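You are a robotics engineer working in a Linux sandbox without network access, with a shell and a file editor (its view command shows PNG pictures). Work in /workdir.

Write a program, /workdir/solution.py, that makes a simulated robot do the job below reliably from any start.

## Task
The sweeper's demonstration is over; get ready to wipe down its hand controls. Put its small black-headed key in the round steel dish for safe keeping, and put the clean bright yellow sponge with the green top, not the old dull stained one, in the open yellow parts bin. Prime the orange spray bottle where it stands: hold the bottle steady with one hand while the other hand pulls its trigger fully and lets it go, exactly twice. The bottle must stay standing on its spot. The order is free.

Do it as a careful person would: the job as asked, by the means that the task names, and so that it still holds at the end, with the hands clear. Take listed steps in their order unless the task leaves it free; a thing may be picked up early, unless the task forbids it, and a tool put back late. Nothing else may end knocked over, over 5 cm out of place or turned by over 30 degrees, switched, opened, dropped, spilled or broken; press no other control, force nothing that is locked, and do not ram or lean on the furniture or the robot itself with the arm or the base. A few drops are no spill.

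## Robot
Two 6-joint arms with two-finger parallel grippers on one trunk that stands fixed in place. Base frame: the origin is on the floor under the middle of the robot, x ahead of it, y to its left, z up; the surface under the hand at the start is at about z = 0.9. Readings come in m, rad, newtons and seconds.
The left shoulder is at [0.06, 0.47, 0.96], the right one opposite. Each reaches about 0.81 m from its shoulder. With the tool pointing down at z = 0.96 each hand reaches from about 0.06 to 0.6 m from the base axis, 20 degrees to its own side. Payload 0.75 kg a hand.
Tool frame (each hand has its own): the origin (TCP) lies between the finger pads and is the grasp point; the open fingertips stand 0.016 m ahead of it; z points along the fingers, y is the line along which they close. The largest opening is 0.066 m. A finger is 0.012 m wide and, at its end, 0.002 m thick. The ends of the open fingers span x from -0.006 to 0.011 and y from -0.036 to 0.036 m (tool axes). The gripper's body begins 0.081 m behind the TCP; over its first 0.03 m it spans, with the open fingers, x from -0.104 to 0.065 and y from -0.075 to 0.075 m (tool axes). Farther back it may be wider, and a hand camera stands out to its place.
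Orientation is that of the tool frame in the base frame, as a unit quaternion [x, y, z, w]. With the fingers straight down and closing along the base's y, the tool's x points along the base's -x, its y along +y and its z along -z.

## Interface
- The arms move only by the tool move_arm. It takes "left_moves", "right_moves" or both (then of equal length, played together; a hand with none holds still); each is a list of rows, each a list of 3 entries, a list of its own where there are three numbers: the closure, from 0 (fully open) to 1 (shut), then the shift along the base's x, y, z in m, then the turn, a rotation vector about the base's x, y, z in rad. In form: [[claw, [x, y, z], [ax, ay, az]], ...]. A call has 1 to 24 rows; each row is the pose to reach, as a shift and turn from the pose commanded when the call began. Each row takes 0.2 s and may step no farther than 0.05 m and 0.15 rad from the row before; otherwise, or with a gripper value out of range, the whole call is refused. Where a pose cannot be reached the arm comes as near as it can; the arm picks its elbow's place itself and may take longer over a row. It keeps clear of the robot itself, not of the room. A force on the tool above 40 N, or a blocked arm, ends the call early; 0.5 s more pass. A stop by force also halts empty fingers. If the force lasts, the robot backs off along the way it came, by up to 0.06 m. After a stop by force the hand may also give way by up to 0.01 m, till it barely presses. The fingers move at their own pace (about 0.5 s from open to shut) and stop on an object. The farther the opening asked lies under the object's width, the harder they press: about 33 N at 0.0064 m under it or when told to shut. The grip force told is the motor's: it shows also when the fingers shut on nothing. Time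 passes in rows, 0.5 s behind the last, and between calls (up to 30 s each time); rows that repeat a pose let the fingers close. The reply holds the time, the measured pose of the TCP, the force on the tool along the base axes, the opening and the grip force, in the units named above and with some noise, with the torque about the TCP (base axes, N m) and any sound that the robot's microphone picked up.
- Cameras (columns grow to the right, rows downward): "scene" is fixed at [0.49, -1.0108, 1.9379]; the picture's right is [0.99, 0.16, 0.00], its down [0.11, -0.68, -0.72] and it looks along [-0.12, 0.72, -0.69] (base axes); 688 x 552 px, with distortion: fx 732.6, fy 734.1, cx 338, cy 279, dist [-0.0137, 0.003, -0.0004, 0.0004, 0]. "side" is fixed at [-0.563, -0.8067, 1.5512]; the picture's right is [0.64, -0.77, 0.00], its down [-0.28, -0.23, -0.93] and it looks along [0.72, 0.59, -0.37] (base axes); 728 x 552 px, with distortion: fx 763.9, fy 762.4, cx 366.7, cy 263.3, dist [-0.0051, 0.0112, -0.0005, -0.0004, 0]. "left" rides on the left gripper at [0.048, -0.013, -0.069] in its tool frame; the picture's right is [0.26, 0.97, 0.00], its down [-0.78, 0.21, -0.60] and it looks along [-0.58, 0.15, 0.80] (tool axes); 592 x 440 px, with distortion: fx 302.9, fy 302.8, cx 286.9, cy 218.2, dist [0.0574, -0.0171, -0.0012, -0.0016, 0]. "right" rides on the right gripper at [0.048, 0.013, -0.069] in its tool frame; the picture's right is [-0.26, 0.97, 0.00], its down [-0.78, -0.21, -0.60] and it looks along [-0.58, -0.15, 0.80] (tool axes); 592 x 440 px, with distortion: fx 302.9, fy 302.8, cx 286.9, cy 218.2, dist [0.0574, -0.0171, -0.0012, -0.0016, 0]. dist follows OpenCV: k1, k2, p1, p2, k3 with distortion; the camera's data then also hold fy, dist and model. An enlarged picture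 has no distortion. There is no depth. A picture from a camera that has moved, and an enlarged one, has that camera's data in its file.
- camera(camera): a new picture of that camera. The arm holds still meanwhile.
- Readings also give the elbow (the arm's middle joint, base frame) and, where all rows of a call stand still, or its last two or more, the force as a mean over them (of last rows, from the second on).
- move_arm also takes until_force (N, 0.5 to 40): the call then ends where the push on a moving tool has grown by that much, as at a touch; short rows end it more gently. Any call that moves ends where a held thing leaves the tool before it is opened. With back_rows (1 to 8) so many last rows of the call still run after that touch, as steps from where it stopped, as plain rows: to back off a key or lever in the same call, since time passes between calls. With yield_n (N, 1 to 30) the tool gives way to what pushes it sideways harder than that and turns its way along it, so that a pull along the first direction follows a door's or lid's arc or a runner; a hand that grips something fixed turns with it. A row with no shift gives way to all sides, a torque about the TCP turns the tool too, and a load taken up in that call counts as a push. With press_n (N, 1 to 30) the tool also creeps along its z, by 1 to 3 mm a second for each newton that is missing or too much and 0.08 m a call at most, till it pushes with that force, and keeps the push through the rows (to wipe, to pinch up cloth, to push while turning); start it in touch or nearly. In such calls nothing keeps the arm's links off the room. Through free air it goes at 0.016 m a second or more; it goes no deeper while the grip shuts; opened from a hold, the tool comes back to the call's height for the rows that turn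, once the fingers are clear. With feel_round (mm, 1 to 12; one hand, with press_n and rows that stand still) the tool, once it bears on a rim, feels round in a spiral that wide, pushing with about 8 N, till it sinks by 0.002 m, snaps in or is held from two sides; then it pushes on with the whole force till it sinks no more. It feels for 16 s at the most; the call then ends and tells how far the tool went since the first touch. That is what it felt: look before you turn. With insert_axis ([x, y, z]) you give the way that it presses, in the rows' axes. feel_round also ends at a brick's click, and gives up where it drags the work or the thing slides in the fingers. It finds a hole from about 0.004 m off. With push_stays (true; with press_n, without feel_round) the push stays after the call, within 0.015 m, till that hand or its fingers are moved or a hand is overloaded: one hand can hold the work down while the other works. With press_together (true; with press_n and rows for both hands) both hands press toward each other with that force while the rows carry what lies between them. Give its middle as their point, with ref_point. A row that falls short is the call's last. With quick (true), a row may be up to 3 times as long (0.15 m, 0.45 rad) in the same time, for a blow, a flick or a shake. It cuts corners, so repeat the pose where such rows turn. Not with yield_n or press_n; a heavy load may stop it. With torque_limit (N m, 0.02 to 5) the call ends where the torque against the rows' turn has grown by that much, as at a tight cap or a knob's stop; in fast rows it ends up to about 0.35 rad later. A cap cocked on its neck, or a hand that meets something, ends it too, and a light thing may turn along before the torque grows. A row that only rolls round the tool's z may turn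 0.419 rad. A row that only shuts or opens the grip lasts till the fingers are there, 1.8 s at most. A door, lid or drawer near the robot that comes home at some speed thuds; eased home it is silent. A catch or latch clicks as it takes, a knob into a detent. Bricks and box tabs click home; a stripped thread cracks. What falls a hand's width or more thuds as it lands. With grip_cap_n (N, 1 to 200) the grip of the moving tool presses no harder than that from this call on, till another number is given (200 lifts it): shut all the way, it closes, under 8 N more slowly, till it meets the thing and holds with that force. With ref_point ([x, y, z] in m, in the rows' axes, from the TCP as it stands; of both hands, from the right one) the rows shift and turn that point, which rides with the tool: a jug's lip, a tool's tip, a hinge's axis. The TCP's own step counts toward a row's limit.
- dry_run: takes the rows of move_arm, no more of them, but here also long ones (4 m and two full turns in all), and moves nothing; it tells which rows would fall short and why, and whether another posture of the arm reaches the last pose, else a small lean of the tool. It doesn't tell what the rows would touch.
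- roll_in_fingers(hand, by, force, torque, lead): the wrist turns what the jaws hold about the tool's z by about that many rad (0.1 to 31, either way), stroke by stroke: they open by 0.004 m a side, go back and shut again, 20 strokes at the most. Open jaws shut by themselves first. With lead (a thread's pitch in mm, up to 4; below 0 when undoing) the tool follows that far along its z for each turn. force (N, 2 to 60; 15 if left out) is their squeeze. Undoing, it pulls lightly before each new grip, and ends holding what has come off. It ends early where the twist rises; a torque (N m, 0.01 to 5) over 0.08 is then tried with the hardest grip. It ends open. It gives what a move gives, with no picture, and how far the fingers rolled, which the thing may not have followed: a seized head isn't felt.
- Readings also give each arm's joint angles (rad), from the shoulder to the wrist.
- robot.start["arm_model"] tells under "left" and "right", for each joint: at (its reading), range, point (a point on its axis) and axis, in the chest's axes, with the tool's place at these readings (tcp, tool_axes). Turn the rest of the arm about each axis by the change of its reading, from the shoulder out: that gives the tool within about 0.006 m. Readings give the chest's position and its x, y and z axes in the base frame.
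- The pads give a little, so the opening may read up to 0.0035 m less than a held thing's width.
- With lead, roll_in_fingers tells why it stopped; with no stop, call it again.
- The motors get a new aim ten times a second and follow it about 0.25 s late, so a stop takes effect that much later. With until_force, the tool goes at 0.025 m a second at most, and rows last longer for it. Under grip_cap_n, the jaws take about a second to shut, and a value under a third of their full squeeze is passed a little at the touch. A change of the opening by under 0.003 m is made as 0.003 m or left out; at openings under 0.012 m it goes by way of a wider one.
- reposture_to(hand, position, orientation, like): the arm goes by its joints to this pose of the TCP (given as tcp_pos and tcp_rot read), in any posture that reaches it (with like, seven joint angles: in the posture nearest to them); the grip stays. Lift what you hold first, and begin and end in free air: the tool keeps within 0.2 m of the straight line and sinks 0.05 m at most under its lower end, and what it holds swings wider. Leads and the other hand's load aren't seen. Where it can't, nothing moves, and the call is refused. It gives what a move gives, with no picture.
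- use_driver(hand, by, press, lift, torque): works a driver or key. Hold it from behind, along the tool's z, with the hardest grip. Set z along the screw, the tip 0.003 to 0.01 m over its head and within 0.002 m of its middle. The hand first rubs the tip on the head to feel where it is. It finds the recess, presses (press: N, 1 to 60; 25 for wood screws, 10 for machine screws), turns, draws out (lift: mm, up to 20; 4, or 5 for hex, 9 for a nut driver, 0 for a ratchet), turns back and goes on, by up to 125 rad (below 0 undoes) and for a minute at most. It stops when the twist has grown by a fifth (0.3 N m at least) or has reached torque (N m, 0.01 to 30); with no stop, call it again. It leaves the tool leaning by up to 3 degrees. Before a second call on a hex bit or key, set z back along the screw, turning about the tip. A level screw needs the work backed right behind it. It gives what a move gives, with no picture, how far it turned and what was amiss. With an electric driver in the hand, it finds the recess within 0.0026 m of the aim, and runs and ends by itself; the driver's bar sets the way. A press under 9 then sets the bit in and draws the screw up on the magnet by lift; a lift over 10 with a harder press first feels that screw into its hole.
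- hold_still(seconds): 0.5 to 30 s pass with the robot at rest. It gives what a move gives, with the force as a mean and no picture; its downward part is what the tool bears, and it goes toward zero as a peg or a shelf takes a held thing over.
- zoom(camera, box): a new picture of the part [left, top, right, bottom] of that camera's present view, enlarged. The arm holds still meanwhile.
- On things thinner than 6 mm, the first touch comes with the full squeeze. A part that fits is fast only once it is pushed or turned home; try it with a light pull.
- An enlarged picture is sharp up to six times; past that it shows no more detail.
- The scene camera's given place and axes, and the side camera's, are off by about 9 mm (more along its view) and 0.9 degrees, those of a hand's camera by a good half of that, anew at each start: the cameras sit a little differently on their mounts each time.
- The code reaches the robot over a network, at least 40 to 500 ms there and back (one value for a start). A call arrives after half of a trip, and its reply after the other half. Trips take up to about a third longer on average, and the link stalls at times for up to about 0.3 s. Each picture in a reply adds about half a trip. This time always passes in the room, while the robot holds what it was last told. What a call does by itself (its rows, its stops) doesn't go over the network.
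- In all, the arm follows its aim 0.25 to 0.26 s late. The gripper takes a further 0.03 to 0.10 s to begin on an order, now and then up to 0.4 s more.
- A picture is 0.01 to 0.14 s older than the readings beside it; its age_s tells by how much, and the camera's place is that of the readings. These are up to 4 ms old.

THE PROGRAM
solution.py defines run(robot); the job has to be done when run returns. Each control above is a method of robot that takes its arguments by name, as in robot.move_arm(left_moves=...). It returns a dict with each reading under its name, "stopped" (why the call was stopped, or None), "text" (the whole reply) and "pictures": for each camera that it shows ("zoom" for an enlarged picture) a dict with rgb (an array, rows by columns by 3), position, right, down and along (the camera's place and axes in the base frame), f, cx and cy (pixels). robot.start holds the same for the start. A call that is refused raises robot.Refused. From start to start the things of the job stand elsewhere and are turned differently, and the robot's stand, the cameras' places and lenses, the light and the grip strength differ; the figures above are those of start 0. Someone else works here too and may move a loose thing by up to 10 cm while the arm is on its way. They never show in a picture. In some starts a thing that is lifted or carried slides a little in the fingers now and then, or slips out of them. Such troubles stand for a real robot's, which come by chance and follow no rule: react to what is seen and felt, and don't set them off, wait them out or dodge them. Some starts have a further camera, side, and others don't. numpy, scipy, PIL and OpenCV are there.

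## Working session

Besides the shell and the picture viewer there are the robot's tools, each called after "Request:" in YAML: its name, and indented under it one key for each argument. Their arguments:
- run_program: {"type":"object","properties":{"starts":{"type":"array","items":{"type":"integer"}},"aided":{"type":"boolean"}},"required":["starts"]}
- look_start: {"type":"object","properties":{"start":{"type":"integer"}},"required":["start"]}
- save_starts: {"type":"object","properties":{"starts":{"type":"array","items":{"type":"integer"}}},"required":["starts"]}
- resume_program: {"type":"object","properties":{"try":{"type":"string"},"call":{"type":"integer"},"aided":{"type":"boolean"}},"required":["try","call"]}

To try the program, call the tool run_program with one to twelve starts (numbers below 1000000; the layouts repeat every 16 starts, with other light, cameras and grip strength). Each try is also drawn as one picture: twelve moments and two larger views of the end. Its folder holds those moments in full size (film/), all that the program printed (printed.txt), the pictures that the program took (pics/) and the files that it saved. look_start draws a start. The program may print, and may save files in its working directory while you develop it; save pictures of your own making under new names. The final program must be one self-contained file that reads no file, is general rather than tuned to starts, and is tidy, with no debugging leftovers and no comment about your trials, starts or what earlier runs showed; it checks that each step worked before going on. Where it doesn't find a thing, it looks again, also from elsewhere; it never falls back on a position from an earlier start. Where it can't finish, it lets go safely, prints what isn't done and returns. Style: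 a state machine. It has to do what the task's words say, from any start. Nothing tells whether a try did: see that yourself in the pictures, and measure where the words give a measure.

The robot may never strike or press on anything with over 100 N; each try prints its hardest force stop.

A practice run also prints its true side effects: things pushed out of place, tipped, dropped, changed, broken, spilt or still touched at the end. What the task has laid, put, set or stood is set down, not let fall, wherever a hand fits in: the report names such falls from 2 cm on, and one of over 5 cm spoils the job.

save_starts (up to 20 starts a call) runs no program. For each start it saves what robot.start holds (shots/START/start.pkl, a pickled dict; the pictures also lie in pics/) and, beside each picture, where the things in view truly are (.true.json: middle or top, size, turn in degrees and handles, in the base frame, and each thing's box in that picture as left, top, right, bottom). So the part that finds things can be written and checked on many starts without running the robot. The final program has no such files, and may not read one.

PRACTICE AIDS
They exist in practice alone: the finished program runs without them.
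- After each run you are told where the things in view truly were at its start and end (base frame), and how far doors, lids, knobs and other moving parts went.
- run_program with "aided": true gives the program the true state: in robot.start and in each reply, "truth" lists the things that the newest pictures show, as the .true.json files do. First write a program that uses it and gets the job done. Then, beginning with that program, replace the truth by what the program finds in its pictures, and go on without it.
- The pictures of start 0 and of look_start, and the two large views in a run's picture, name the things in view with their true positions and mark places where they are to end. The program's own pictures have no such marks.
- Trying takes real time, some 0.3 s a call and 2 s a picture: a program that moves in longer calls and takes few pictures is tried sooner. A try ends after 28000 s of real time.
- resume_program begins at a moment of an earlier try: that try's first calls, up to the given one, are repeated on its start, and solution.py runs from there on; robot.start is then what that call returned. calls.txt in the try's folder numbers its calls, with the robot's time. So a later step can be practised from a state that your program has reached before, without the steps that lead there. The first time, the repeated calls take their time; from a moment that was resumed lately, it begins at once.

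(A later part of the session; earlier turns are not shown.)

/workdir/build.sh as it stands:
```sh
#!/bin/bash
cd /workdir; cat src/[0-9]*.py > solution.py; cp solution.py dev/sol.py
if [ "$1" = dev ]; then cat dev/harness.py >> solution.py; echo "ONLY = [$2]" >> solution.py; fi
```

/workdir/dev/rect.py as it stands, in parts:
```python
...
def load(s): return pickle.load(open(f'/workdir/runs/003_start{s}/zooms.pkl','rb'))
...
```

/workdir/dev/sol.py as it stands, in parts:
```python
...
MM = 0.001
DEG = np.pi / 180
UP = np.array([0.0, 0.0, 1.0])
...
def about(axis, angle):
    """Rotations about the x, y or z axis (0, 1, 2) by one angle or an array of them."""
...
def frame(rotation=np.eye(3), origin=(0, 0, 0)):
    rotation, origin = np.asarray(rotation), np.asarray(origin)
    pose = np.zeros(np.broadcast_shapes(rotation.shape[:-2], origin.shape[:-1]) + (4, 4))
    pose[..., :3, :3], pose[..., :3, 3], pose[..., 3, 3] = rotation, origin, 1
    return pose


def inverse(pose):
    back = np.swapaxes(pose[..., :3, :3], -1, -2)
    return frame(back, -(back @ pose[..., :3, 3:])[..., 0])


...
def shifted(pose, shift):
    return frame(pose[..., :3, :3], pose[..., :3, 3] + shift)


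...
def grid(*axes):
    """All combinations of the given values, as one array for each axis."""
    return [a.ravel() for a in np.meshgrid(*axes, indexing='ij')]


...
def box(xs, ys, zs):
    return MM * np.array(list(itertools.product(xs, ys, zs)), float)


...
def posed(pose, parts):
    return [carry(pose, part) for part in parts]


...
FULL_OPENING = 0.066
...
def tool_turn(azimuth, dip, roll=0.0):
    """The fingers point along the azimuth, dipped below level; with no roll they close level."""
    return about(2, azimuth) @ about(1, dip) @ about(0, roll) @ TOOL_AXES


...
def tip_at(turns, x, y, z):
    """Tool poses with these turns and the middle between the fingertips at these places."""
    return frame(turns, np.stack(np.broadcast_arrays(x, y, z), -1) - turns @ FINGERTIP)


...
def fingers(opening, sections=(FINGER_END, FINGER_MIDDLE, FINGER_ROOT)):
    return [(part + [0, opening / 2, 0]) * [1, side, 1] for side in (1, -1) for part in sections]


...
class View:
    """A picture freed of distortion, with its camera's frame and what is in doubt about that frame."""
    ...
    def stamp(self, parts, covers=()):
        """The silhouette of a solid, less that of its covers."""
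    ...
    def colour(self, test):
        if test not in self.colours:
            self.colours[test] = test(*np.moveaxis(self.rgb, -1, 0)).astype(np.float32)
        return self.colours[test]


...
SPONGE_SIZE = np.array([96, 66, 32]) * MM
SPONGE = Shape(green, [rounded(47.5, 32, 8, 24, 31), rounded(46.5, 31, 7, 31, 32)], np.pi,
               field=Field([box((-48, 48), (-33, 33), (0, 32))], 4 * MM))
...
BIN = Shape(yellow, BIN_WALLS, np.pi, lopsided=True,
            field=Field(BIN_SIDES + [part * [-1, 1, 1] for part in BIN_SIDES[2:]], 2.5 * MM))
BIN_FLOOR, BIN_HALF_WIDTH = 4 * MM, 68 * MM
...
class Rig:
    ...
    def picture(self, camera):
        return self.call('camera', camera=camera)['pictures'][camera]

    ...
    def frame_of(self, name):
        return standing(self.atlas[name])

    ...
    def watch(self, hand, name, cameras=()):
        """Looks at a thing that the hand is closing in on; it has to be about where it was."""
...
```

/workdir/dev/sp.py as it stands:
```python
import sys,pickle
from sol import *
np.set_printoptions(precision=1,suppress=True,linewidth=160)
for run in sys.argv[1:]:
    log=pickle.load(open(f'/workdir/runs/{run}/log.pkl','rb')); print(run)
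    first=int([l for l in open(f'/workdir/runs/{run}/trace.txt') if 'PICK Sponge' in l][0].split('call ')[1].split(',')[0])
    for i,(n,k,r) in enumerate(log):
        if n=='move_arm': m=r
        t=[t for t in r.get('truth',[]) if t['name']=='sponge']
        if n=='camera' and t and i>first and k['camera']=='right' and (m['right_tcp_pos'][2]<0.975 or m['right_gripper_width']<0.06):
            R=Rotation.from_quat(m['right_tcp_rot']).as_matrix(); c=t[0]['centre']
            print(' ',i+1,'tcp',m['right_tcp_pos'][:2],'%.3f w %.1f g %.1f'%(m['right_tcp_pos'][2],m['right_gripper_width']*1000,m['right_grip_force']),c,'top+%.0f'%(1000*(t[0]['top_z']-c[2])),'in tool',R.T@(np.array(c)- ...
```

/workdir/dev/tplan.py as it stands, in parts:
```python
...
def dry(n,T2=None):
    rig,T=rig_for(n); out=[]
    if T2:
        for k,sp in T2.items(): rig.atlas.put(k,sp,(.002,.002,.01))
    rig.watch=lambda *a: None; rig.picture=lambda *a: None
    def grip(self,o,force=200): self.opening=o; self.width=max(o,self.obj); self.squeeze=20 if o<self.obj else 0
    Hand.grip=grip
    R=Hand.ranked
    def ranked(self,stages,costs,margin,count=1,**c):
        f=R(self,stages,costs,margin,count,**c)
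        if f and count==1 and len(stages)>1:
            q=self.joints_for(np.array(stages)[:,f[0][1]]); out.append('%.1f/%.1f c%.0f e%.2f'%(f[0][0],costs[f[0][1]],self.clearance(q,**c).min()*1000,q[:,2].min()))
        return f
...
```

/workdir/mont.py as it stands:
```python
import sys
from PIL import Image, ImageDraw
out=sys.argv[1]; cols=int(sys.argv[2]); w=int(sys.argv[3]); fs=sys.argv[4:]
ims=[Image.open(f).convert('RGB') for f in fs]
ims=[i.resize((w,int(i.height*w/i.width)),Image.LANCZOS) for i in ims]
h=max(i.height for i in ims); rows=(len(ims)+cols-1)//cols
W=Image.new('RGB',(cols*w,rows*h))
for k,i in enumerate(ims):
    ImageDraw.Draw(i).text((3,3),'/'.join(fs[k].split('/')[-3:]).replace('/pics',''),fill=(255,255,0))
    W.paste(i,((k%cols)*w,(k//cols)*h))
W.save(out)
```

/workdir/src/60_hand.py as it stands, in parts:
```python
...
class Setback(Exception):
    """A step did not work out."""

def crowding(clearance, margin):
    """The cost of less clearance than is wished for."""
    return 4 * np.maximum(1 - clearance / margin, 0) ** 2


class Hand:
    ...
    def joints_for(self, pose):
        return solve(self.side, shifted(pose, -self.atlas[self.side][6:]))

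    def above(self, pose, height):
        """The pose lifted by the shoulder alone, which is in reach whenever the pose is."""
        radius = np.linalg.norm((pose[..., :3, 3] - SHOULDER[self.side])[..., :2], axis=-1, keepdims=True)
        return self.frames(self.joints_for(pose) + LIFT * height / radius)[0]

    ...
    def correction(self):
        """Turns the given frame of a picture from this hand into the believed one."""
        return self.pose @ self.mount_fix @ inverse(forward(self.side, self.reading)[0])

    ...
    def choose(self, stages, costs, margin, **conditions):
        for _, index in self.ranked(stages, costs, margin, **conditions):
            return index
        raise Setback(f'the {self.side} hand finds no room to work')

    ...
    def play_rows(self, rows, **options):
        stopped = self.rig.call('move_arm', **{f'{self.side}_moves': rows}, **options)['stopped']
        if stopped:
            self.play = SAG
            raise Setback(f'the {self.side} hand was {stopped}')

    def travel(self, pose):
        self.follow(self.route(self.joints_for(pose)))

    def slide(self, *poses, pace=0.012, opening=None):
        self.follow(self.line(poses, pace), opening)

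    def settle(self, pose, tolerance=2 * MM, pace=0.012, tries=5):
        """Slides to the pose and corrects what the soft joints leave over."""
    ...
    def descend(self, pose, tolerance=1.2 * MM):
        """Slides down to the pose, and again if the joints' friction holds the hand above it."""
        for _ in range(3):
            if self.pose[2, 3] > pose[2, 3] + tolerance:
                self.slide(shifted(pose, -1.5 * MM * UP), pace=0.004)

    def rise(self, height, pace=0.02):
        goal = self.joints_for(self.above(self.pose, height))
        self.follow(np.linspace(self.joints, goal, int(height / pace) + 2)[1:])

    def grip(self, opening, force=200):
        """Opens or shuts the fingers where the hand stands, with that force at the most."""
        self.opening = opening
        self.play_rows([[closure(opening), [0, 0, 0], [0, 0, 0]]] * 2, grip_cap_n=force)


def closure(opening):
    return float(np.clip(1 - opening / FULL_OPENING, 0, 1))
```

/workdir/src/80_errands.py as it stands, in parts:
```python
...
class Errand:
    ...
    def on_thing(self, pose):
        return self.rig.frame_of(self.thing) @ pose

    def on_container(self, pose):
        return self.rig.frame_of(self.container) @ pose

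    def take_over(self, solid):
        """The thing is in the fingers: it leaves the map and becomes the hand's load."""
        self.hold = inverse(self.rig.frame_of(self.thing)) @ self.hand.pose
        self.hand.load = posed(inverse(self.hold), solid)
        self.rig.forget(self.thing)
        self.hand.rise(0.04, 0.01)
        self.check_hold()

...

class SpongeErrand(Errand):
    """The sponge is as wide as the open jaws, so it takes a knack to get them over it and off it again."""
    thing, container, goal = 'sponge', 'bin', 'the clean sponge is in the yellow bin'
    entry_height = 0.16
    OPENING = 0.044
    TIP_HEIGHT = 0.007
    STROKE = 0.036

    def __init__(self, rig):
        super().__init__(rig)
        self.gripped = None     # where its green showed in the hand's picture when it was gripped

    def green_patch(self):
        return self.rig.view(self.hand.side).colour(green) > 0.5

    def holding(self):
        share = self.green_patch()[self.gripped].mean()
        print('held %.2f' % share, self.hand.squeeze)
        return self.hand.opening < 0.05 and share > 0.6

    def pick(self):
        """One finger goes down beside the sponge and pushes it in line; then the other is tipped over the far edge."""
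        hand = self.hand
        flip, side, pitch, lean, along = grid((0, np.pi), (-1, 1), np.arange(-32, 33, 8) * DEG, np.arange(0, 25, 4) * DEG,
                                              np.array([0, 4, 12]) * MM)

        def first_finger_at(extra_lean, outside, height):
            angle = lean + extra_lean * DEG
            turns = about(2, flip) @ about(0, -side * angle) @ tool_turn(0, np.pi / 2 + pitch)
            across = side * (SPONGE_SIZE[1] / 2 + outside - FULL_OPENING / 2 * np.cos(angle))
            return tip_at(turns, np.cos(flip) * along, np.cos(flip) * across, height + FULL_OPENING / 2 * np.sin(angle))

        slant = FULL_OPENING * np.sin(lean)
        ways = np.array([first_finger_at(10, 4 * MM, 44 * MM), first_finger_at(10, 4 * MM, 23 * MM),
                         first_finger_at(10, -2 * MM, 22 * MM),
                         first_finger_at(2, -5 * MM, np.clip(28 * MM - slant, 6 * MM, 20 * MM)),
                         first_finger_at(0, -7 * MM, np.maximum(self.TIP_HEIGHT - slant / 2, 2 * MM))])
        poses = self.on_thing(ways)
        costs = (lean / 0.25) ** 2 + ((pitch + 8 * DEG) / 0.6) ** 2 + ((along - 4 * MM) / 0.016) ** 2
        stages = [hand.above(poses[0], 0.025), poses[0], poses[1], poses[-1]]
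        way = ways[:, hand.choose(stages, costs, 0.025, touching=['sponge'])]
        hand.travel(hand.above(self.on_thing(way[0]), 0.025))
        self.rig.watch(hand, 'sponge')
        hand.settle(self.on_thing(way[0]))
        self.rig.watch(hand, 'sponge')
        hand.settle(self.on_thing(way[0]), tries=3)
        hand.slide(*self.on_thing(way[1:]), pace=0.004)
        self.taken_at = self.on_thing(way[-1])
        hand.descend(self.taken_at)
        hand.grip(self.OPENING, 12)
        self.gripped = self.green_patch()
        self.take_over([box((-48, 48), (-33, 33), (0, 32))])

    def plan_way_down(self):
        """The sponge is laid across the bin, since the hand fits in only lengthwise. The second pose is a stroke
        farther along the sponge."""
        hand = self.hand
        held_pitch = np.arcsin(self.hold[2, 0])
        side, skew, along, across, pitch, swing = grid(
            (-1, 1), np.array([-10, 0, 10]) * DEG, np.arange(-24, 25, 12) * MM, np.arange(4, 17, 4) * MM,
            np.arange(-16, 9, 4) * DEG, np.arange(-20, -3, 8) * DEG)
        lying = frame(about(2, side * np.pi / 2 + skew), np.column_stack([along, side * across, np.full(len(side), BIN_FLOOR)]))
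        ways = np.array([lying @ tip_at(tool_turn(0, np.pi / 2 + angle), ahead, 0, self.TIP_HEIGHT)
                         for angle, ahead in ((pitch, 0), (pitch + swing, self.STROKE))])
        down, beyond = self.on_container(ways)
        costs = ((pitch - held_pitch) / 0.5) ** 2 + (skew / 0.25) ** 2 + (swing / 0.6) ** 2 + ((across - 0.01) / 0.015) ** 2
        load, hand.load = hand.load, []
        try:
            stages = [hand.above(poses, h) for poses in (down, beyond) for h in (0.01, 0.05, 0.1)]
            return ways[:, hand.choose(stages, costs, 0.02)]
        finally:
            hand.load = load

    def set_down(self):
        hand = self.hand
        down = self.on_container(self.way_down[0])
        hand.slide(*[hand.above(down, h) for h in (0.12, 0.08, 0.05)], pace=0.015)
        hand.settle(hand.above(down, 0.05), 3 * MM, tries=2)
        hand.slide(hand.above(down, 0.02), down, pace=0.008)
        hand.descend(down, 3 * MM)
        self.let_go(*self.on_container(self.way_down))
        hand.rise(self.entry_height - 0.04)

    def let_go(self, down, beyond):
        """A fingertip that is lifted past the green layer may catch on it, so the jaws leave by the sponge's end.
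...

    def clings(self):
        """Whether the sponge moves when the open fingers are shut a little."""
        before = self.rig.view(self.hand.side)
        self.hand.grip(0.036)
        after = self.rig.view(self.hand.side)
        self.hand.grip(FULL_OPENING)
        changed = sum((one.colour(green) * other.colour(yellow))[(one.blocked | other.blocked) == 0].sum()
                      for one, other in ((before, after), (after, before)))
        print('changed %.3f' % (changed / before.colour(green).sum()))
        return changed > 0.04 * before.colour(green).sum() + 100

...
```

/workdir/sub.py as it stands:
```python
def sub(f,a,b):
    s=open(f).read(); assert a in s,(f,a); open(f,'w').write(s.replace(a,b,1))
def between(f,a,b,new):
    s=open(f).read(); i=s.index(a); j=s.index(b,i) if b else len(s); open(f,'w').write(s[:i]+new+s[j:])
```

View /workdir/pics/m.png

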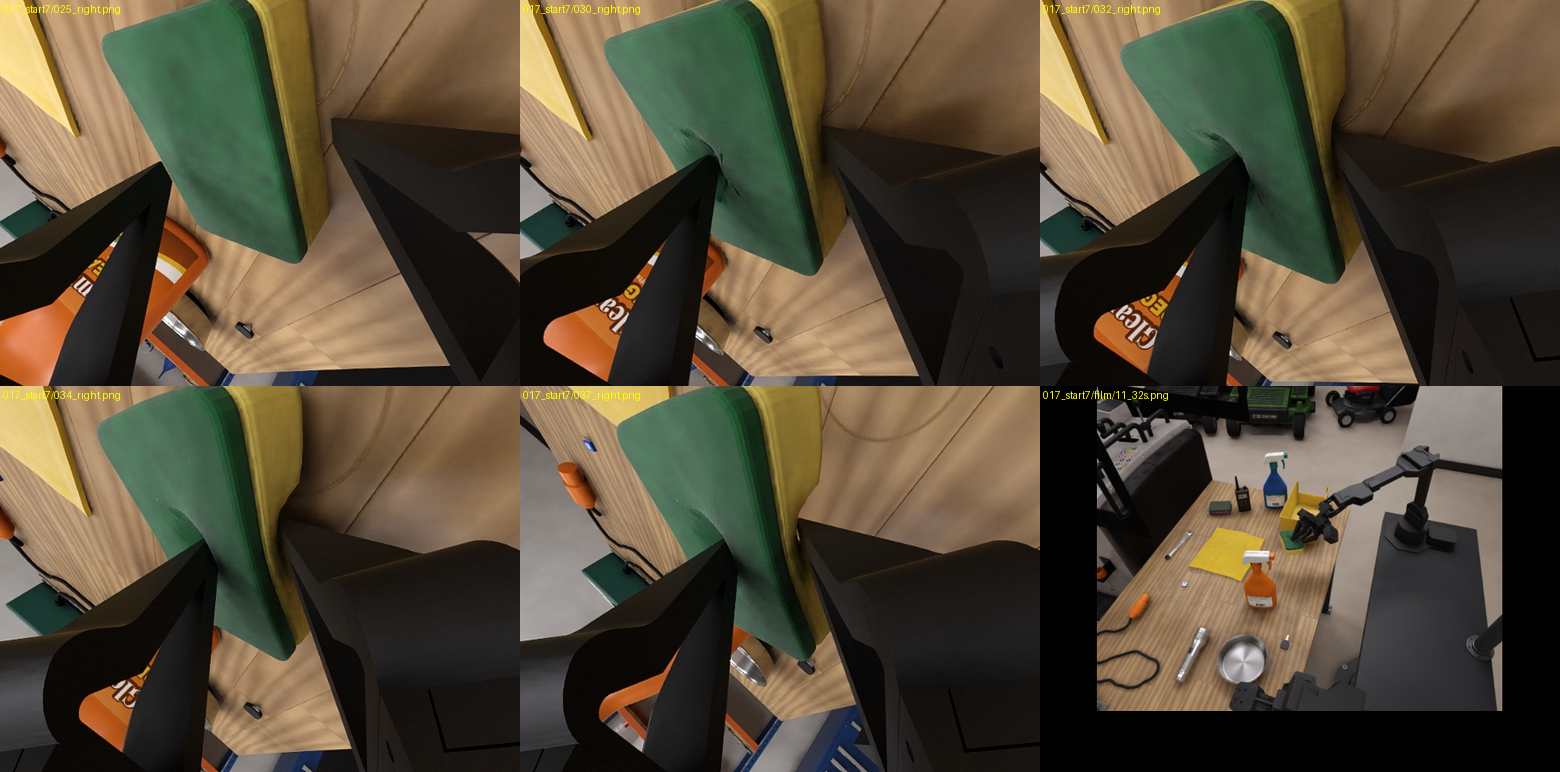

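```bash
cd /workdir && cp src/80_errands.py dev/errands_straddle.py
python3 - <<'E'
from sub import *
f='src/80_errands.py'
between(f,"class SpongeErrand","    def clings(self):",'''class SpongeErrand(Errand):
    """The sponge is as wide as the open jaws, so it is pinched by an edge: one finger digs in under its side
    while the other presses on its top."""
    thing, container, goal = 'sponge', 'bin', 'the clean sponge is in the yellow bin'
    entry_height = 0.155
    OPENING = 0.026

    def holding(self):
        """Whether the hand's camera sees green where the top of the held sponge should be."""
        view = View(self.rig.picture(self.hand.side), self.hand.side, self.hand.correction())
        top = view.stamp(posed(self.hand.pose @ inverse(self.hold), SPONGE.parts), posed(self.hand.pose, fingers(self.hand.width)))
        print('held %.2f' % view.colour(green)[top > 0].mean(), self.hand.squeeze)
        return self.hand.opening < 0.05 and view.colour(green)[top > 0].mean() > 0.5

    def pick(self):
        hand = self.hand
        face, roll, dip, skew, tilt, along = grid(np.arange(4), (-np.pi / 2, np.pi / 2), np.array([50, 55, 60]) * DEG,
                                                  *[np.arange(-20, 21, 10) * DEG] * 2, np.array([-12, 0, 12]) * MM)
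        turns = about(2, skew) @ about(1, tilt) @ tool_turn(np.pi / 2, dip, roll)
        across = turns[:, :, 1] * np.sign(turns[:, 2, 1:2])
        side = -SPONGE_SIZE[1 - face % 2] / 2

        def lower_finger_at(inside, height, opening):
            tips = tip_at(turns, along - 0.02 * across[:, 0], side + inside, height + 5 * MM * abs(np.sin(tilt)))
            return frame(about(2, face * np.pi / 2)) @ shifted(tips, across * opening / 2)

        ways = np.array([lower_finger_at(-10 * MM, 14 * MM, FULL_OPENING), lower_finger_at(-5 * MM, 0, FULL_OPENING),
                         lower_finger_at(-2 * MM, 0, 0.052), lower_finger_at(13 * MM, 0, 0.034)])
        poses = self.on_thing(ways)
        costs = (1.5 * (face % 2) + ((dip - 54 * DEG) / 0.2) ** 2 + (skew / 0.45) ** 2 + (tilt / 0.4) ** 2
                 + (along / 0.025) ** 2)
        way = ways[:, hand.choose([hand.above(poses[0], 0.04), *poses], costs, 0.022, touching=['sponge'])]
        hand.travel(hand.above(self.on_thing(way[0]), 0.04))
        self.rig.watch(hand, 'sponge')
        hand.settle(self.on_thing(way[0]), 3 * MM)
        self.rig.watch(hand, 'sponge')
        hand.descend(self.on_thing(way[1]), 2 * MM)
        self.taken_at = self.on_thing(way[3])
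        with suppress(Slip):
            hand.slide(self.on_thing(way[2]), pace=0.004, opening=0.052)
            hand.slide(self.taken_at, pace=0.002, opening=0.034)
        hand.grip(self.OPENING)
        self.take_over([box((-48, 48), (-33, 33), (0, 32))], sag=6 * MM)

    def plan_way_down(self):
        """The hand has to stand nearly upright in the bin, so the sponge comes down on its far edge."""
        hand = self.hand
        ahead = np.arctan2(self.hold[1, 2], self.hold[0, 2])
        heading, x, y, tip, pitch = grid(np.arange(0, 360, 15) * DEG, np.arange(-60, 61, 20) * MM, np.arange(-12, 13, 12) * MM,
                                         np.arange(10, 41, 10) * DEG, np.arange(-12, 13, 12) * DEG)
        turns = about(2, heading) @ about(1, tip) @ about(0, pitch) @ about(2, -ahead)
        middle = np.array([0, 0, SPONGE_SIZE[2] / 2])
        height = abs(turns[:, 2]) @ SPONGE_SIZE / 2
        ways = frame(turns, np.column_stack([x, y, BIN_FLOOR + height]) - turns @ middle) @ self.hold
        poses = self.on_container(ways)
        turned = abs(hand.joints_for(poses) - hand.joints)[:, 3:].sum(1)
        costs = ((height - middle[2]) / 0.015) ** 2 + 0.1 * turned + (x / 0.12) ** 2
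        return [ways[hand.choose([hand.above(poses, h) for h in (0, 0.05, 0.1)], costs, 0.025)]]

    def set_down(self):
        hand = self.hand
        down = self.on_container(self.way_down[0])
        hand.slide(*[hand.above(down, h) for h in (0.12, 0.08, 0.05)], pace=0.015)
        hand.settle(hand.above(down, 0.05), 3 * MM, tries=2)
        with suppress(Slip):
            hand.slide(hand.above(down, 0.02), down, pace=0.008)
            hand.descend(down, 2 * MM)
        self.rig.picture(hand.side)
        hand.grip(FULL_OPENING)
        self.rig.picture(hand.side)
        hand.load = []
        hand.rise(0.03, 0.01)
        if self.clings():
            raise Setback('the sponge clings to the fingers')
        hand.rise(self.entry_height - 0.04)

''')
sub(f,'''    def take_over(self, solid):
        """The thing is in the fingers: it leaves the map and becomes the hand's load."""
        self.hold = inverse(self.rig.frame_of(self.thing)) @ self.hand.pose
''','''    def take_over(self, solid, sag=0.0):
        """The thing is in the fingers: it leaves the map and becomes the hand's load, which may sag when lifted."""
        self.hold = shifted(inverse(self.rig.frame_of(self.thing)) @ self.hand.pose, sag * UP)
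''')
sub(f,"        self.hand.rise(0.04, 0.01)\n","        with suppress(Slip):\n            self.hand.rise(0.04, 0.01)\n")
f='src/60_hand.py'
sub(f,'''def crowding(''','''class Slip(Setback):
    """A move ended early because the robot felt something leave the fingers."""


def crowding(''')
sub(f,"raise Setback(f'the {self.side} hand was {stopped}')","raise (Slip if 'left the tool' in stopped else Setback)(f'the {self.side} hand was {stopped}')")
sub(f,'''        self.play_rows([[closure(opening), [0, 0, 0], [0, 0, 0]]] * 2, grip_cap_n=force)
''','''        for _ in range(3):
            with suppress(Slip):
                return self.play_rows([[closure(opening), [0, 0, 0], [0, 0, 0]]] * 2, grip_cap_n=force)
''')
E
cd dev; sed -i 's/rig.watch=lambda \*a: None; rig.picture=lambda \*a: None/rig.watch=lambda *a: None; rig.picture=lambda *a: None; SpongeErrand.holding=lambda s:True; SpongeErrand.clings=lambda s:False/; s/(SpongeErrand,.right.,.04)/(SpongeErrand,"right",.026)/' tplan.py; cd ..; ./build.sh dev 1; cd dev; (python3 tplan.py 0 1 2 3 4 5 6 7 > /tmp/a & python3 tplan.py 8 9 10 11 12 13 14 15 >/tmp/b; wait; cat /tmp/a /tmp/b)
```

```text
0 0.0/0.0 c42 e1.39 0.1/0.0 c29 e1.85 | 0.8/0.5 c18 e2.03 1.7/1.1 c16 e1.99 | pull r az -102 dip 12 cam d; hold az 170 dip -0 z 150 cam d apart 25 e0.91 1.15 w0.68 0.76 3.8s
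1 0.2/0.1 c33 e1.91 0.2/0.0 c18 e1.81 | 1.2/0.8 c17 e1.35 1.8/1.5 c19 e1.58 | pull l az 108 dip 12 cam d; hold az -150 dip -0 z 150 cam d apart 28 e1.83 0.99 w1.05 1.06 6.4s
2 0.2/0.1 c27 e1.63 0.1/0.0 c21 e1.92 | 0.4/0.3 c23 e1.88 1.5/0.6 c13 e1.85 | pull l az -108 dip 18 cam d; hold az -10 dip -0 z 162 cam u apart 27 e1.38 1.03 w0.92 1.02 3.8s
3 0.1/0.0 c28 e1.10 0.1/0.0 c21 e1.47 | 2.1/2.0 c20 e1.02 2.2/1.6 c16 e1.43 | pull l az -108 dip 6 cam d; hold az 0 dip 10 z 151 cam u apart 27 e0.95 1.20 w0.99 0.49 4.0s
4 0.1/0.0 c45 e1.07 0.1/0.0 c25 e1.39 | 0.8/0.4 c17 e1.33 1.6/0.4 c13 e1.78 | pull r az 90 dip 6 cam u; hold az -20 dip -0 z 150 cam d apart 29 e0.82 0.94 w1.27 0.77 3.7s
5 0.1/0.0 c24 e1.29 0.1/0.0 c21 e1.27 | 0.5/0.4 c21 e1.88 2.1/0.6 c10 e1.07 | pull r az 120 dip 18 cam d; hold az 0 dip 10 z 151 cam u apart 33 e0.88 1.55 w0.49 0.52 4.3s
6 3.6/2.6 c13 e1.27 0.3/0.1 c18 e0.98 | 0.4/0.3 c21 e1.80 1.6/0.7 c13 e1.51 | pull r az -102 dip 12 cam d; hold az 170 dip -0 z 150 cam d apart 25 e1.36 1.65 w0.54 0.94 5.5s
7 0.1/0.0 c25 e1.56 0.1/0.0 c29 e1.31 | 0.4/0.3 c23 e1.52 1.6/0.7 c13 e1.26 | pull l az 102 dip 12 cam d; hold az -170 dip -0 z 150 cam d apart 23 e1.50 0.91 w0.62 0.63 4.9s
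8 0.1/0.0 c27 e0.97 0.1/0.0 c25 e1.18 | 0.3/0.3 c23 e1.27 1.6/0.7 c13 e1.09 | pull r az 114 dip 12 cam d; hold az 20 dip -0 z 162 cam u apart 23 e0.86 0.94 w0.90 1.07 3.6s
9 0.1/0.0 c30 e1.74 0.1/0.0 c28 e1.89 | 0.5/0.4 c21 e1.40 1.6/0.5 c13 e1.79 | pull r az 108 dip 12 cam d; hold az 0 dip 10 z 151 cam u apart 30 e1.60 1.97 w0.58 0.79 3.5s
10 0.2/0.0 c22 e1.76 0.1/0.0 c22 e1.43 | 0.5/0.4 c23 e0.94 1.4/0.4 c13 e1.55 | pull l az -102 dip 6 cam d; hold az 40 dip -0 z 162 cam u apart 29 e1.29 0.79 w1.51 0.36 2.2s
11 0.2/0.1 c25 e1.37 0.2/0.0 c18 e1.35 | 1.5/0.2 c15 e0.73 1.4/0.9 c18 e0.89 | pull l az -114 dip 6 cam d; hold az -50 dip -0 z 150 cam d apart 20 e1.63 0.60 w1.15 0.51 2.3s
12 0.1/0.0 c46 e1.34 0.1/0.0 c28 e0.93 | 1.5/0.8 c14 e0.89 1.8/1.4 c18 e1.41 | pull l az 96 dip 12 cam d; hold az 180 dip 10 z 151 cam d apart 12 e0.78 0.86 w0.60 0.59 4.2s
13 0.1/0.0 c50 e1.39 0.1/0.0 c28 e1.33 | 0.4/0.3 c23 e1.39 1.6/0.7 c13 e1.81 | pull l az -120 dip 6 cam d; hold az -20 dip -0 z 150 cam d apart 28 e0.91 1.01 w0.57 0.99 3.8s
14 0.1/0.0 c26 e1.27 0.1/0.1 c25 e1.01 | 1.5/1.3 c20 e0.87 2.0/1.0 c13 e1.09 | pull l az 114 dip -0 cam u; hold az -80 dip -0 z 174 cam d apart 22 e0.84 1.01 w1.36 0.52 4.5s
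15 2.9/1.2 c9 e1.66 0.3/0.0 c17 e1.22 | 1.4/1.1 c20 e0.80 3.0/2.1 c13 e1.47 | pull r az 102 dip 6 cam d; hold az 0 dip 10 z 151 cam u apart 25 e0.83 1.68 w0.72 0.50 6.4s
```

Request:
run_program:
  starts: [1,4,11,15]
  aided: true

```text
start 1: the program ran to its end; ended at 70 s after 45 calls; force stops 0; side effects: none; picture: runs/018_start1/film.png
truly, at the start (base frame, m): sweeper key middle [0.37, 0.199, 0.903], turned -180.0 degrees; steel parts dish middle [0.463, 0.348, 0.921], turned -165.0 degrees; sponge middle [0.515, -0.085, 0.916]; parts bin middle [0.413, -0.301, 0.962], turned -3.0 degrees; degreaser spray middle [0.408, 0.11, 1.035], turned -16.0 degrees; degreaser spray trigger middle [0.372, 0.12, 1.125], turned to -0.0 degrees (shut 0.0, open 20.0); glass cleaner spray trigger middle [0.586, -0.433, 1.125], turned to -0.0 degrees (shut 0.0, open 20.0); glass cleaner spray middle [0.62, -0.42, 1.035], turned 20.0 degrees; measuring jug middle [0.64, 0.62, 0.972], turned -80.0 degrees; torch middle [0.63, 0.33, 0.922], turned -90.0 degrees
truly, at the end (base frame, m): sweeper key middle [0.37, 0.199, 0.903], turned -180.0 degrees; steel parts dish middle [0.463, 0.348, 0.921], turned -165.0 degrees; sponge middle [0.413, -0.312, 0.92]; parts bin middle [0.413, -0.301, 0.962], turned -3.0 degrees; degreaser spray middle [0.408, 0.11, 1.035], turned -16.0 degrees; degreaser spray trigger middle [0.372, 0.12, 1.125], turned to -0.0 degrees (shut 0.0, open 20.0); glass cleaner spray trigger middle [0.586, -0.433, 1.125], turned to -0.0 degrees (shut 0.0, open 20.0); glass cleaner spray middle [0.62, -0.42, 1.035], turned 20.0 degrees; measuring jug middle [0.64, 0.62, 0.972], turned -80.0 degrees; torch middle [0.63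, 0.33, 0.922], turned -90.0 degrees
truly, parts that move: degreaser spray trigger turns from 0 (shut) to 20 (open) degrees: -0 at the start, -0 to -0 on the way, -0 at the end; glass cleaner spray trigger turns from 0 (shut) to 20 (open) degrees: -0 at the start, -0 to -0 on the way, -0 at the end
held 0.58 4.7
held 0.58 4.2
changed 0.001
Done: the clean sponge is in the yellow bin.
max force 25 heard []

start 4: the program ran to its end; ended at 108 s after 81 calls; force stops 0; side effects: none; picture: runs/018_start4/film.png
truly, at the start (base frame, m): sweeper key middle [0.47, 0.099, 0.903], turned -180.0 degrees; steel parts dish middle [0.518, 0.282, 0.921], turned -136.0 degrees; sponge middle [0.593, -0.181, 0.916]; parts bin middle [0.489, -0.411, 0.962], turned -40.0 degrees; degreaser spray middle [0.546, -0.064, 1.035], turned -176.0 degrees; degreaser spray trigger middle [0.583, -0.062, 1.125], turned to -0.0 degrees (shut 0.0, open 20.0); glass cleaner spray trigger middle [0.686, -0.533, 1.125], turned to -0.0 degrees (shut 0.0, open 20.0)
truly, at the end (base frame, m): sweeper key middle [0.47, 0.099, 0.903], turned -180.0 degrees; steel parts dish middle [0.518, 0.282, 0.921], turned -136.0 degrees; sponge middle [0.517, -0.379, 0.947]; parts bin middle [0.552, -0.498, 0.962], turned -43.0 degrees; degreaser spray middle [0.546, -0.064, 1.035], turned -176.0 degrees; degreaser spray trigger middle [0.583, -0.062, 1.125], turned to -0.0 degrees (shut 0.0, open 20.0); glass cleaner spray trigger middle [0.686, -0.533, 1.125], turned to -0.0 degrees (shut 0.0, open 20.0); glass cleaner spray middle [0.72, -0.52, 1.035], turned 20.0 degrees
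truly, parts that move: degreaser spray trigger turns from 0 (shut) to 20 (open) degrees: -0 at the start, -0 to -0 on the way, -0 at the end; glass cleaner spray trigger turns from 0 (shut) to 20 (open) degrees: -0 at the start, -0 to -0 on the way, -0 at the end
held 0.72 3.9
held 0.76 4.1
changed 0.000
FIND: the sponge was not found
FIND: the sponge was not found
NOT DONE: the clean sponge is in the yellow bin.
max force 24 heard []

start 11: the program ran to its end; ended at 56 s after 49 calls; force stops 0; side effects: parts bin was pushed out of place; picture: runs/018_start11/film.png
truly, at the start (base frame, m): sweeper key middle [0.52, 0.249, 0.903], turned -180.0 degrees; steel parts dish middle [0.557, 0.464, 0.921], turned -149.0 degrees; sponge middle [0.546, -0.036, 0.916]; parts bin middle [0.549, -0.237, 0.962], turned -12.0 degrees; degreaser spray middle [0.51, 0.157, 1.035], turned -54.0 degrees; degreaser spray trigger middle [0.488, 0.187, 1.125], turned to -0.0 degrees (shut 0.0, open 20.0); glass cleaner spray trigger middle [0.736, -0.383, 1.125], turned to -0.0 degrees (shut 0.0, open 20.0)
truly, at the end (base frame, m): sweeper key middle [0.52, 0.249, 0.903], turned -180.0 degrees; steel parts dish middle [0.557, 0.464, 0.921], turned -149.0 degrees; sponge middle [0.571, -0.198, 0.92]; parts bin middle [0.578, -0.28, 0.962], turned -10.0 degrees; degreaser spray middle [0.51, 0.157, 1.035], turned -54.0 degrees; degreaser spray trigger middle [0.488, 0.187, 1.125], turned to -0.0 degrees (shut 0.0, open 20.0)
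truly, parts that move: degreaser spray trigger turns from 0 (shut) to 20 (open) degrees: -0 at the start, -0 to -0 on the way, -0 at the end; glass cleaner spray trigger turns from 0 (shut) to 20 (open) degrees: -0 at the start, -0 to -0 on the way, -0 at the end
held 0.79 5.3
held 0.82 5.1
changed 0.010
Done: the clean sponge is in the yellow bin.
max force 36 heard []

start 15: the program ran to its end; ended at 66 s after 48 calls; force stops 0; side effects: none; picture: runs/018_start15/film.png
truly, at the start (base frame, m): sweeper key middle [0.42, 0.249, 0.903], turned -180.0 degrees; steel parts dish middle [0.526, 0.262, 0.921], turned 91.0 degrees; sponge middle [0.423, -0.066, 0.916]; parts bin middle [0.421, -0.291, 0.962], turned 170.0 degrees; degreaser spray middle [0.529, 0.064, 1.035], turned 156.0 degrees; degreaser spray trigger middle [0.563, 0.049, 1.125], turned to -0.0 degrees (shut 0.0, open 20.0); glass cleaner spray trigger middle [0.636, -0.383, 1.125], turned to -0.0 degrees (shut 0.0, open 20.0); glass cleaner spray middle [0.67, -0.37, 1.035], turned 20.0 degrees
truly, at the end (base frame, m): sweeper key middle [0.42, 0.249, 0.903], turned -180.0 degrees; steel parts dish middle [0.526, 0.262, 0.921], turned 91.0 degrees; sponge middle [0.406, -0.332, 0.92]; parts bin middle [0.421, -0.291, 0.962], turned 170.0 degrees; degreaser spray middle [0.529, 0.064, 1.035], turned 156.0 degrees; degreaser spray trigger middle [0.563, 0.049, 1.125], turned to -0.0 degrees (shut 0.0, open 20.0); glass cleaner spray trigger middle [0.636, -0.383, 1.125], turned to -0.0 degrees (shut 0.0, open 20.0)
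truly, parts that move: degreaser spray trigger turns from 0 (shut) to 20 (open) degrees: -0 at the start, -0 to -0 on the way, -0 at the end; glass cleaner spray trigger turns from 0 (shut) to 20 (open) degrees: -0 at the start, -0 to -0 on the way, -0 at the end
held 0.60 4.5
held 0.63 4.1
changed 0.001
Done: the clean sponge is in the yellow bin.
max force 33 heard []
```

```bash
cd /workdir && python3 - <<'E'
import pickle
for s in (4,11):
    log=pickle.load(open(f'/workdir/runs/018_start{s}/log.pkl','rb')); last=None
    for i,(n,k,r) in enumerate(log):
        for t in r.get('truth',[]):
            if t['name']=='parts bin' and t['centre']!=last: print(s,i+1,n,t['centre']); last=t['centre']
E
for s in 4 11; do grep -A34 "== CARRY" runs/018_start$s/trace.txt | cut -c1-165 | head -36; echo; done; cd dev; python3 sp.py 018_start1 018_start15
```

```text
4 1 move_arm [0.489, -0.411, 0.962]
4 13 move_arm [0.524, -0.463, 0.962]
4 14 camera [0.538, -0.484, 0.962]
4 31 move_arm [0.551, -0.498, 0.962]
4 32 move_arm [0.552, -0.498, 0.962]
11 1 move_arm [0.549, -0.237, 0.962]
11 13 move_arm [0.579, -0.303, 0.962]
11 33 move_arm [0.579, -0.287, 0.962]
11 37 move_arm [0.578, -0.28, 0.962]
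== CARRY SpongeErrand at call 25, 31 s
     plan right cost 1.30 own 1.12 clear [22. 26. 24.] q [ 0.15  0.18  1.7   0.11  1.07 -2.42] 1.2s
  #26 r 16 rows tcp [ 0.462 -0.388  1.126] w 27.2 g 4 F 15 q [ 0.15 -0.18  1.66  0.12  1.1  -2.42]  
  #27 camera right ([0.491, -0.385, 1.113], None, None)
  #28 camera right ([0.49, -0.386, 1.113], None, None)
  #29 camera scene ([0.49, -0.386, 1.113], None, None)
     bottle 0.89 1.00 312 [1.2 -0.2 0.4|-0.0 -0.1 0.2] at 0.547 -0.060 3 
     dish 0.88 1.00 215 [1.1 0.0 0.2|-0.0 0.1 -3.8] at 0.523 0.286 0 
     (bin? 0.16 0.76 177 in sight 0.88)
  #30 camera side ([0.49, -0.386, 1.113], None, None)
     dish 0.97 1.00 326 [-0.2 1.7 1.9|-0.1 0.0 -4.3] at 0.522 0.288 0 
     bottle 0.97 1.00 481 [2.0 1.9 -0.3|-0.0 -0.1 1.2] at 0.548 -0.058 4 
     bin 0.83 0.72 375 [49.5 -53.9 2.6|0.0 -0.1 5.2] at 0.541 -0.460 56 
     other bottle 0.78 0.95 213 [-12.6 5.2 -1.3|0.0 0.0 1.2] at 0.707 -0.509 19 
== SET_DOWN SpongeErrand at call 30, 36 s
  #31 r 10 rows tcp [ 0.486 -0.391  1.004] w 26.6 g 3 F 16 q [ 0.14  0.07  1.7   0.12  1.07 -2.45]  
     settle miss (tool) [-1.4 -2.4 -0.1]
  #32 r 7 rows tcp [ 0.489 -0.388  0.973] w 25.8 g 0 F 7 q [ 0.14  0.15  1.7   0.11  1.07 -2.44]  stopped in row 5 (right hand): the held thing left the tool; the co
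  #33 camera right ([0.525, -0.394, 0.971], None, None)
  #34 r 2 rows tcp [ 0.489 -0.388  0.973] w 65.8 g 0 F 6 q [ 0.14  0.15  1.7   0.11  1.07 -2.44]  
  #35 camera right ([0.521, -0.383, 0.948], None, None)
  #36 r 4 rows tcp [ 0.486 -0.389  1.012] w 65.8 g 0 F 12 q [ 0.14  0.06  1.7   0.11  1.07 -2.44]  
  #37 camera right ([0.517, -0.379, 0.948], None, None)
  #38 r 2 rows tcp [ 0.486 -0.389  1.013] w 35.8 g 0 F 12 q [ 0.14  0.06  1.7   0.11  1.07 -2.44]  
  #39 camera right ([0.517, -0.379, 0.948], None, None)
  #40 r 2 rows tcp [ 0.486 -0.389  1.012] w 65.8 g 0 F 3 q [ 0.14  0.06  1.7   0.11  1.07 -2.44]  
  #41 r 6 rows tcp [ 0.456 -0.394  1.13 ] w 65.8 g 0 F 7 q [ 0.14 -0.22  1.7   0.11  1.07 -2.44]  
== FIND SpongeErrand at call 41, 51 s
  #42 r 2 rows tcp [ 0.456 -0.395  1.131] w 65.8 g 0 F 6 q [ 0.14 -0.22  1.69  0.11  1.07 -2.44]  
     plan right cost 0.29 own 0.29 clear [50.] q [ 0.16 -0.15  1.24 -0.    1.88  0.  ] 0.0s
  #43 r 18 rows tcp [ 0.395 -0.417  1.195] w 65.8 g 0 F 17 q [ 0.16 -0.15  1.3   0.    1.73 -0.52]  
  #44 r 5 rows tcp [ 0.375 -0.425  1.206] w 65.8 g 0 F 16 q [ 0.14 -0.13  1.23 -0.    1.88  0.01]  
  #45 camera right ([0.517, -0.379, 0.947], None, None)
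     bin 0.71 0.92 700 [64.0 -91.6 -2.5|0.3 0.1 175.6] at 0.554 -0.496 -133 
     other bottle 0.81 0.64 195 [6.5 -2.0 0.3|-0.1 -0.0 0.2] at 0.722 -0.517 18 

== CARRY SpongeErrand at call 27, 27 s
     plan right cost 1.52 own 0.57 clear [13. 13. 16.] q [0.33 0.7  0.95 0.39 1.28 0.5 ] 1.0s
  #28 r 18 rows tcp [ 0.554 -0.172  1.131] w 24.6 g 5 F 30 q [0.54 0.48 0.75 0.02 1.37 1.26]  
  #29 r 9 rows tcp [ 0.564 -0.226  1.092] w 24.6 g 5 F 7 q [0.33 0.44 0.95 0.36 1.33 0.44]  
  #30 camera right ([0.557, -0.204, 1.082], None, None)
  #31 camera right ([0.557, -0.204, 1.081], None, None)
     (bin? None in sight 0.16)
  #32 camera scene ([0.557, -0.204, 1.081], None, None)
     dish 0.98 1.00 226 [-0.5 0.1 0.4|0.0 0.1 -0.5] at 0.563 0.466 -0 
     bottle 0.92 1.00 296 [0.5 0.2 -0.2|0.1 -0.1 0.1] at 0.517 0.157 125 
     bin 0.90 0.81 386 [30.0 -65.3 2.4|0.1 -0.1 -0.6] at 0.584 -0.302 -103 
     other bottle 0.70 0.98 165 [-7.5 16.3 -2.1|0.0 0.1 2.4] at 0.768 -0.364 22 
== SET_DOWN SpongeErrand at call 32, 35 s
  #33 r 9 rows tcp [ 0.584 -0.231  0.992] w 24.6 g 5 F 22 q [0.31 0.62 0.95 0.36 1.33 0.42]  
  #34 r 1 rows tcp [ 0.584 -0.226  0.992] w 24.6 g 6 F 23 q [0.32 0.62 0.94 0.36 1.32 0.43]  
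     settle miss (tool) [ 0.8  0.2 -0.9]
  #35 r 7 rows tcp [ 0.584 -0.225  0.943] w 24.6 g 6 F 6 q [0.32 0.7  0.94 0.36 1.32 0.44]  
  #36 camera right ([0.574, -0.204, 0.937], None, None)
  #37 r 2 rows tcp [ 0.584 -0.225  0.942] w 65.8 g 0 F 5 q [0.32 0.71 0.94 0.36 1.32 0.44]  
  #38 camera right ([0.571, -0.198, 0.92], None, None)
  #39 r 4 rows tcp [ 0.583 -0.223  0.967] w 65.8 g 0 F 8 q [0.32 0.66 0.94 0.36 1.33 0.44]  
  #40 camera right ([0.571, -0.198, 0.92], None, None)
  #41 r 2 rows tcp [ 0.583 -0.223  0.968] w 35.9 g 0 F 14 q [0.32 0.66 0.94 0.35 1.33 0.44]  
  #42 camera right ([0.571, -0.198, 0.92], None, None)
  #43 r 2 rows tcp [ 0.583 -0.223  0.969] w 65.8 g 0 F 7 q [0.32 0.66 0.94 0.36 1.33 0.44]  
  #44 r 6 rows tcp [ 0.572 -0.228  1.08 ] w 65.8 g 0 F 8 q [0.32 0.47 0.93 0.36 1.33 0.44]  
== FIND SpongeErrand at call 44, 49 s
  #45 r 2 rows tcp [ 0.572 -0.228  1.082] w 65.8 g 0 F 12 q [0.32 0.47 0.93 0.36 1.33 0.44]  
     plan right cost 0.40 own 0.37 clear [50.] q [ 0.54  0.08  1.04 -0.21  1.74 -0.47] 0.0s
  #46 r 14 rows tcp [ 0.425 -0.304  1.205] w 65.8 g 0 F 18 q [ 0.53  0.09  0.99 -0.22  1.81 -0.55]  
  #47 camera right ([0.571, -0.198, 0.92], None, None)
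     bin 0.79 0.79 735 [25.4 -38.5 -6.0|-0.2 0.8 1.7] at 0.582 -0.284 -101 
     other bottle 0.68 0.54 152 [-13.1 37.9 -1.6|-0.2 0.1 -2.9] at 0.761 -0.345 17 
  #48 camera right ([0.571, -0.198, 0.92], None, None)
  #49 r 9 rows tcp [ 0.301 -0.479  1.231] w 65.8 g 0 F 13 q [ 0.02 -0.46  1.46 -0.07  1.79 -0.08]  

018_start1
  18 tcp [0.4877, -0.0909] 0.940 w 65.9 g 0.1 [0.515, -0.085, 0.916] top+16 in tool [  6.1 -10.8  35. ]
  24 tcp [0.4937, -0.0849] 0.954 w 26.1 g 4.7 [0.521, -0.08, 0.943] top+20 in tool [  7.9 -16.   23.9]
  27 tcp [0.3981, -0.3227] 1.105 w 26.1 g 4.2 [0.396, -0.332, 1.075] top+46 in tool [  8.6 -11.1  28.4]
  28 tcp [0.3981, -0.3227] 1.105 w 26.1 g 4.2 [0.396, -0.332, 1.075] top+46 in tool [  8.6 -11.1  28.4]
  32 tcp [0.4258, -0.3066] 0.950 w 26.1 g 4.8 [0.413, -0.321, 0.929] top+29 in tool [  9.6 -12.1  24. ]
  34 tcp [0.4267, -0.3062] 0.950 w 65.9 g 0.0 [0.414, -0.329, 0.934] top+31 in tool [  9.2 -21.1  20.2]
  38 tcp [0.4271, -0.3063] 0.982 w 35.9 g 0.0 [0.413, -0.312, 0.92] top+16 in tool [12.6 -0.4 62.5]
018_start15
  16 tcp [0.4146, -0.0464] 0.975 w 66.0 g 0.0 [0.423, -0.066, 0.916] top+16 in tool [17.7 12.3 58.8]
  21 tcp [0.412, -0.0508] 0.949 w 66.0 g 0.0 [0.423, -0.066, 0.916] top+16 in tool [ 5.7  2.5 37.4]
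  28 tcp [0.4134, -0.0562] 0.979 w 27.0 g 4.5 [0.425, -0.067, 0.958] top+22 in tool [ 2.8 -2.  26.2]
  30 tcp [0.3961, -0.3345] 1.118 w 27.0 g 4.1 [0.391, -0.345, 1.09] top+35 in tool [ 4.8 -7.6 29.2]
  31 tcp [0.3961, -0.3345] 1.118 w 27.0 g 4.1 [0.391, -0.346, 1.09] top+35 in tool [ 4.3 -8.5 29.4]
  35 tcp [0.4233, -0.3193] 0.959 w 27.0 g 3.9 [0.409, -0.334, 0.932] top+31 in tool [ 5.1 -4.8 33.2]
  37 tcp [0.4233, -0.3187] 0.958 w 66.0 g 0.1 [0.406, -0.332, 0.92] top+16 in tool [ 8.1  0.3 43.2]
  41 tcp [0.4219, -0.3185] 0.992 w 36.0 g 0.2 [0.406, -0.332, 0.92] top+16 in tool [ 9.1 11.4 73.1]
```

```bash
cd /workdir
A=runs/018_start4; B=runs/018_start11; python3 mont.py pics/m.png 3 560 $A/fit_028_right.jpg $A/fit_029_scene.jpg $A/fit_030_side.jpg $B/fit_031_right.jpg $B/fit_032_scene.jpg runs/018_start1/fit_028_right.jpg
```

```text
(no output)
```

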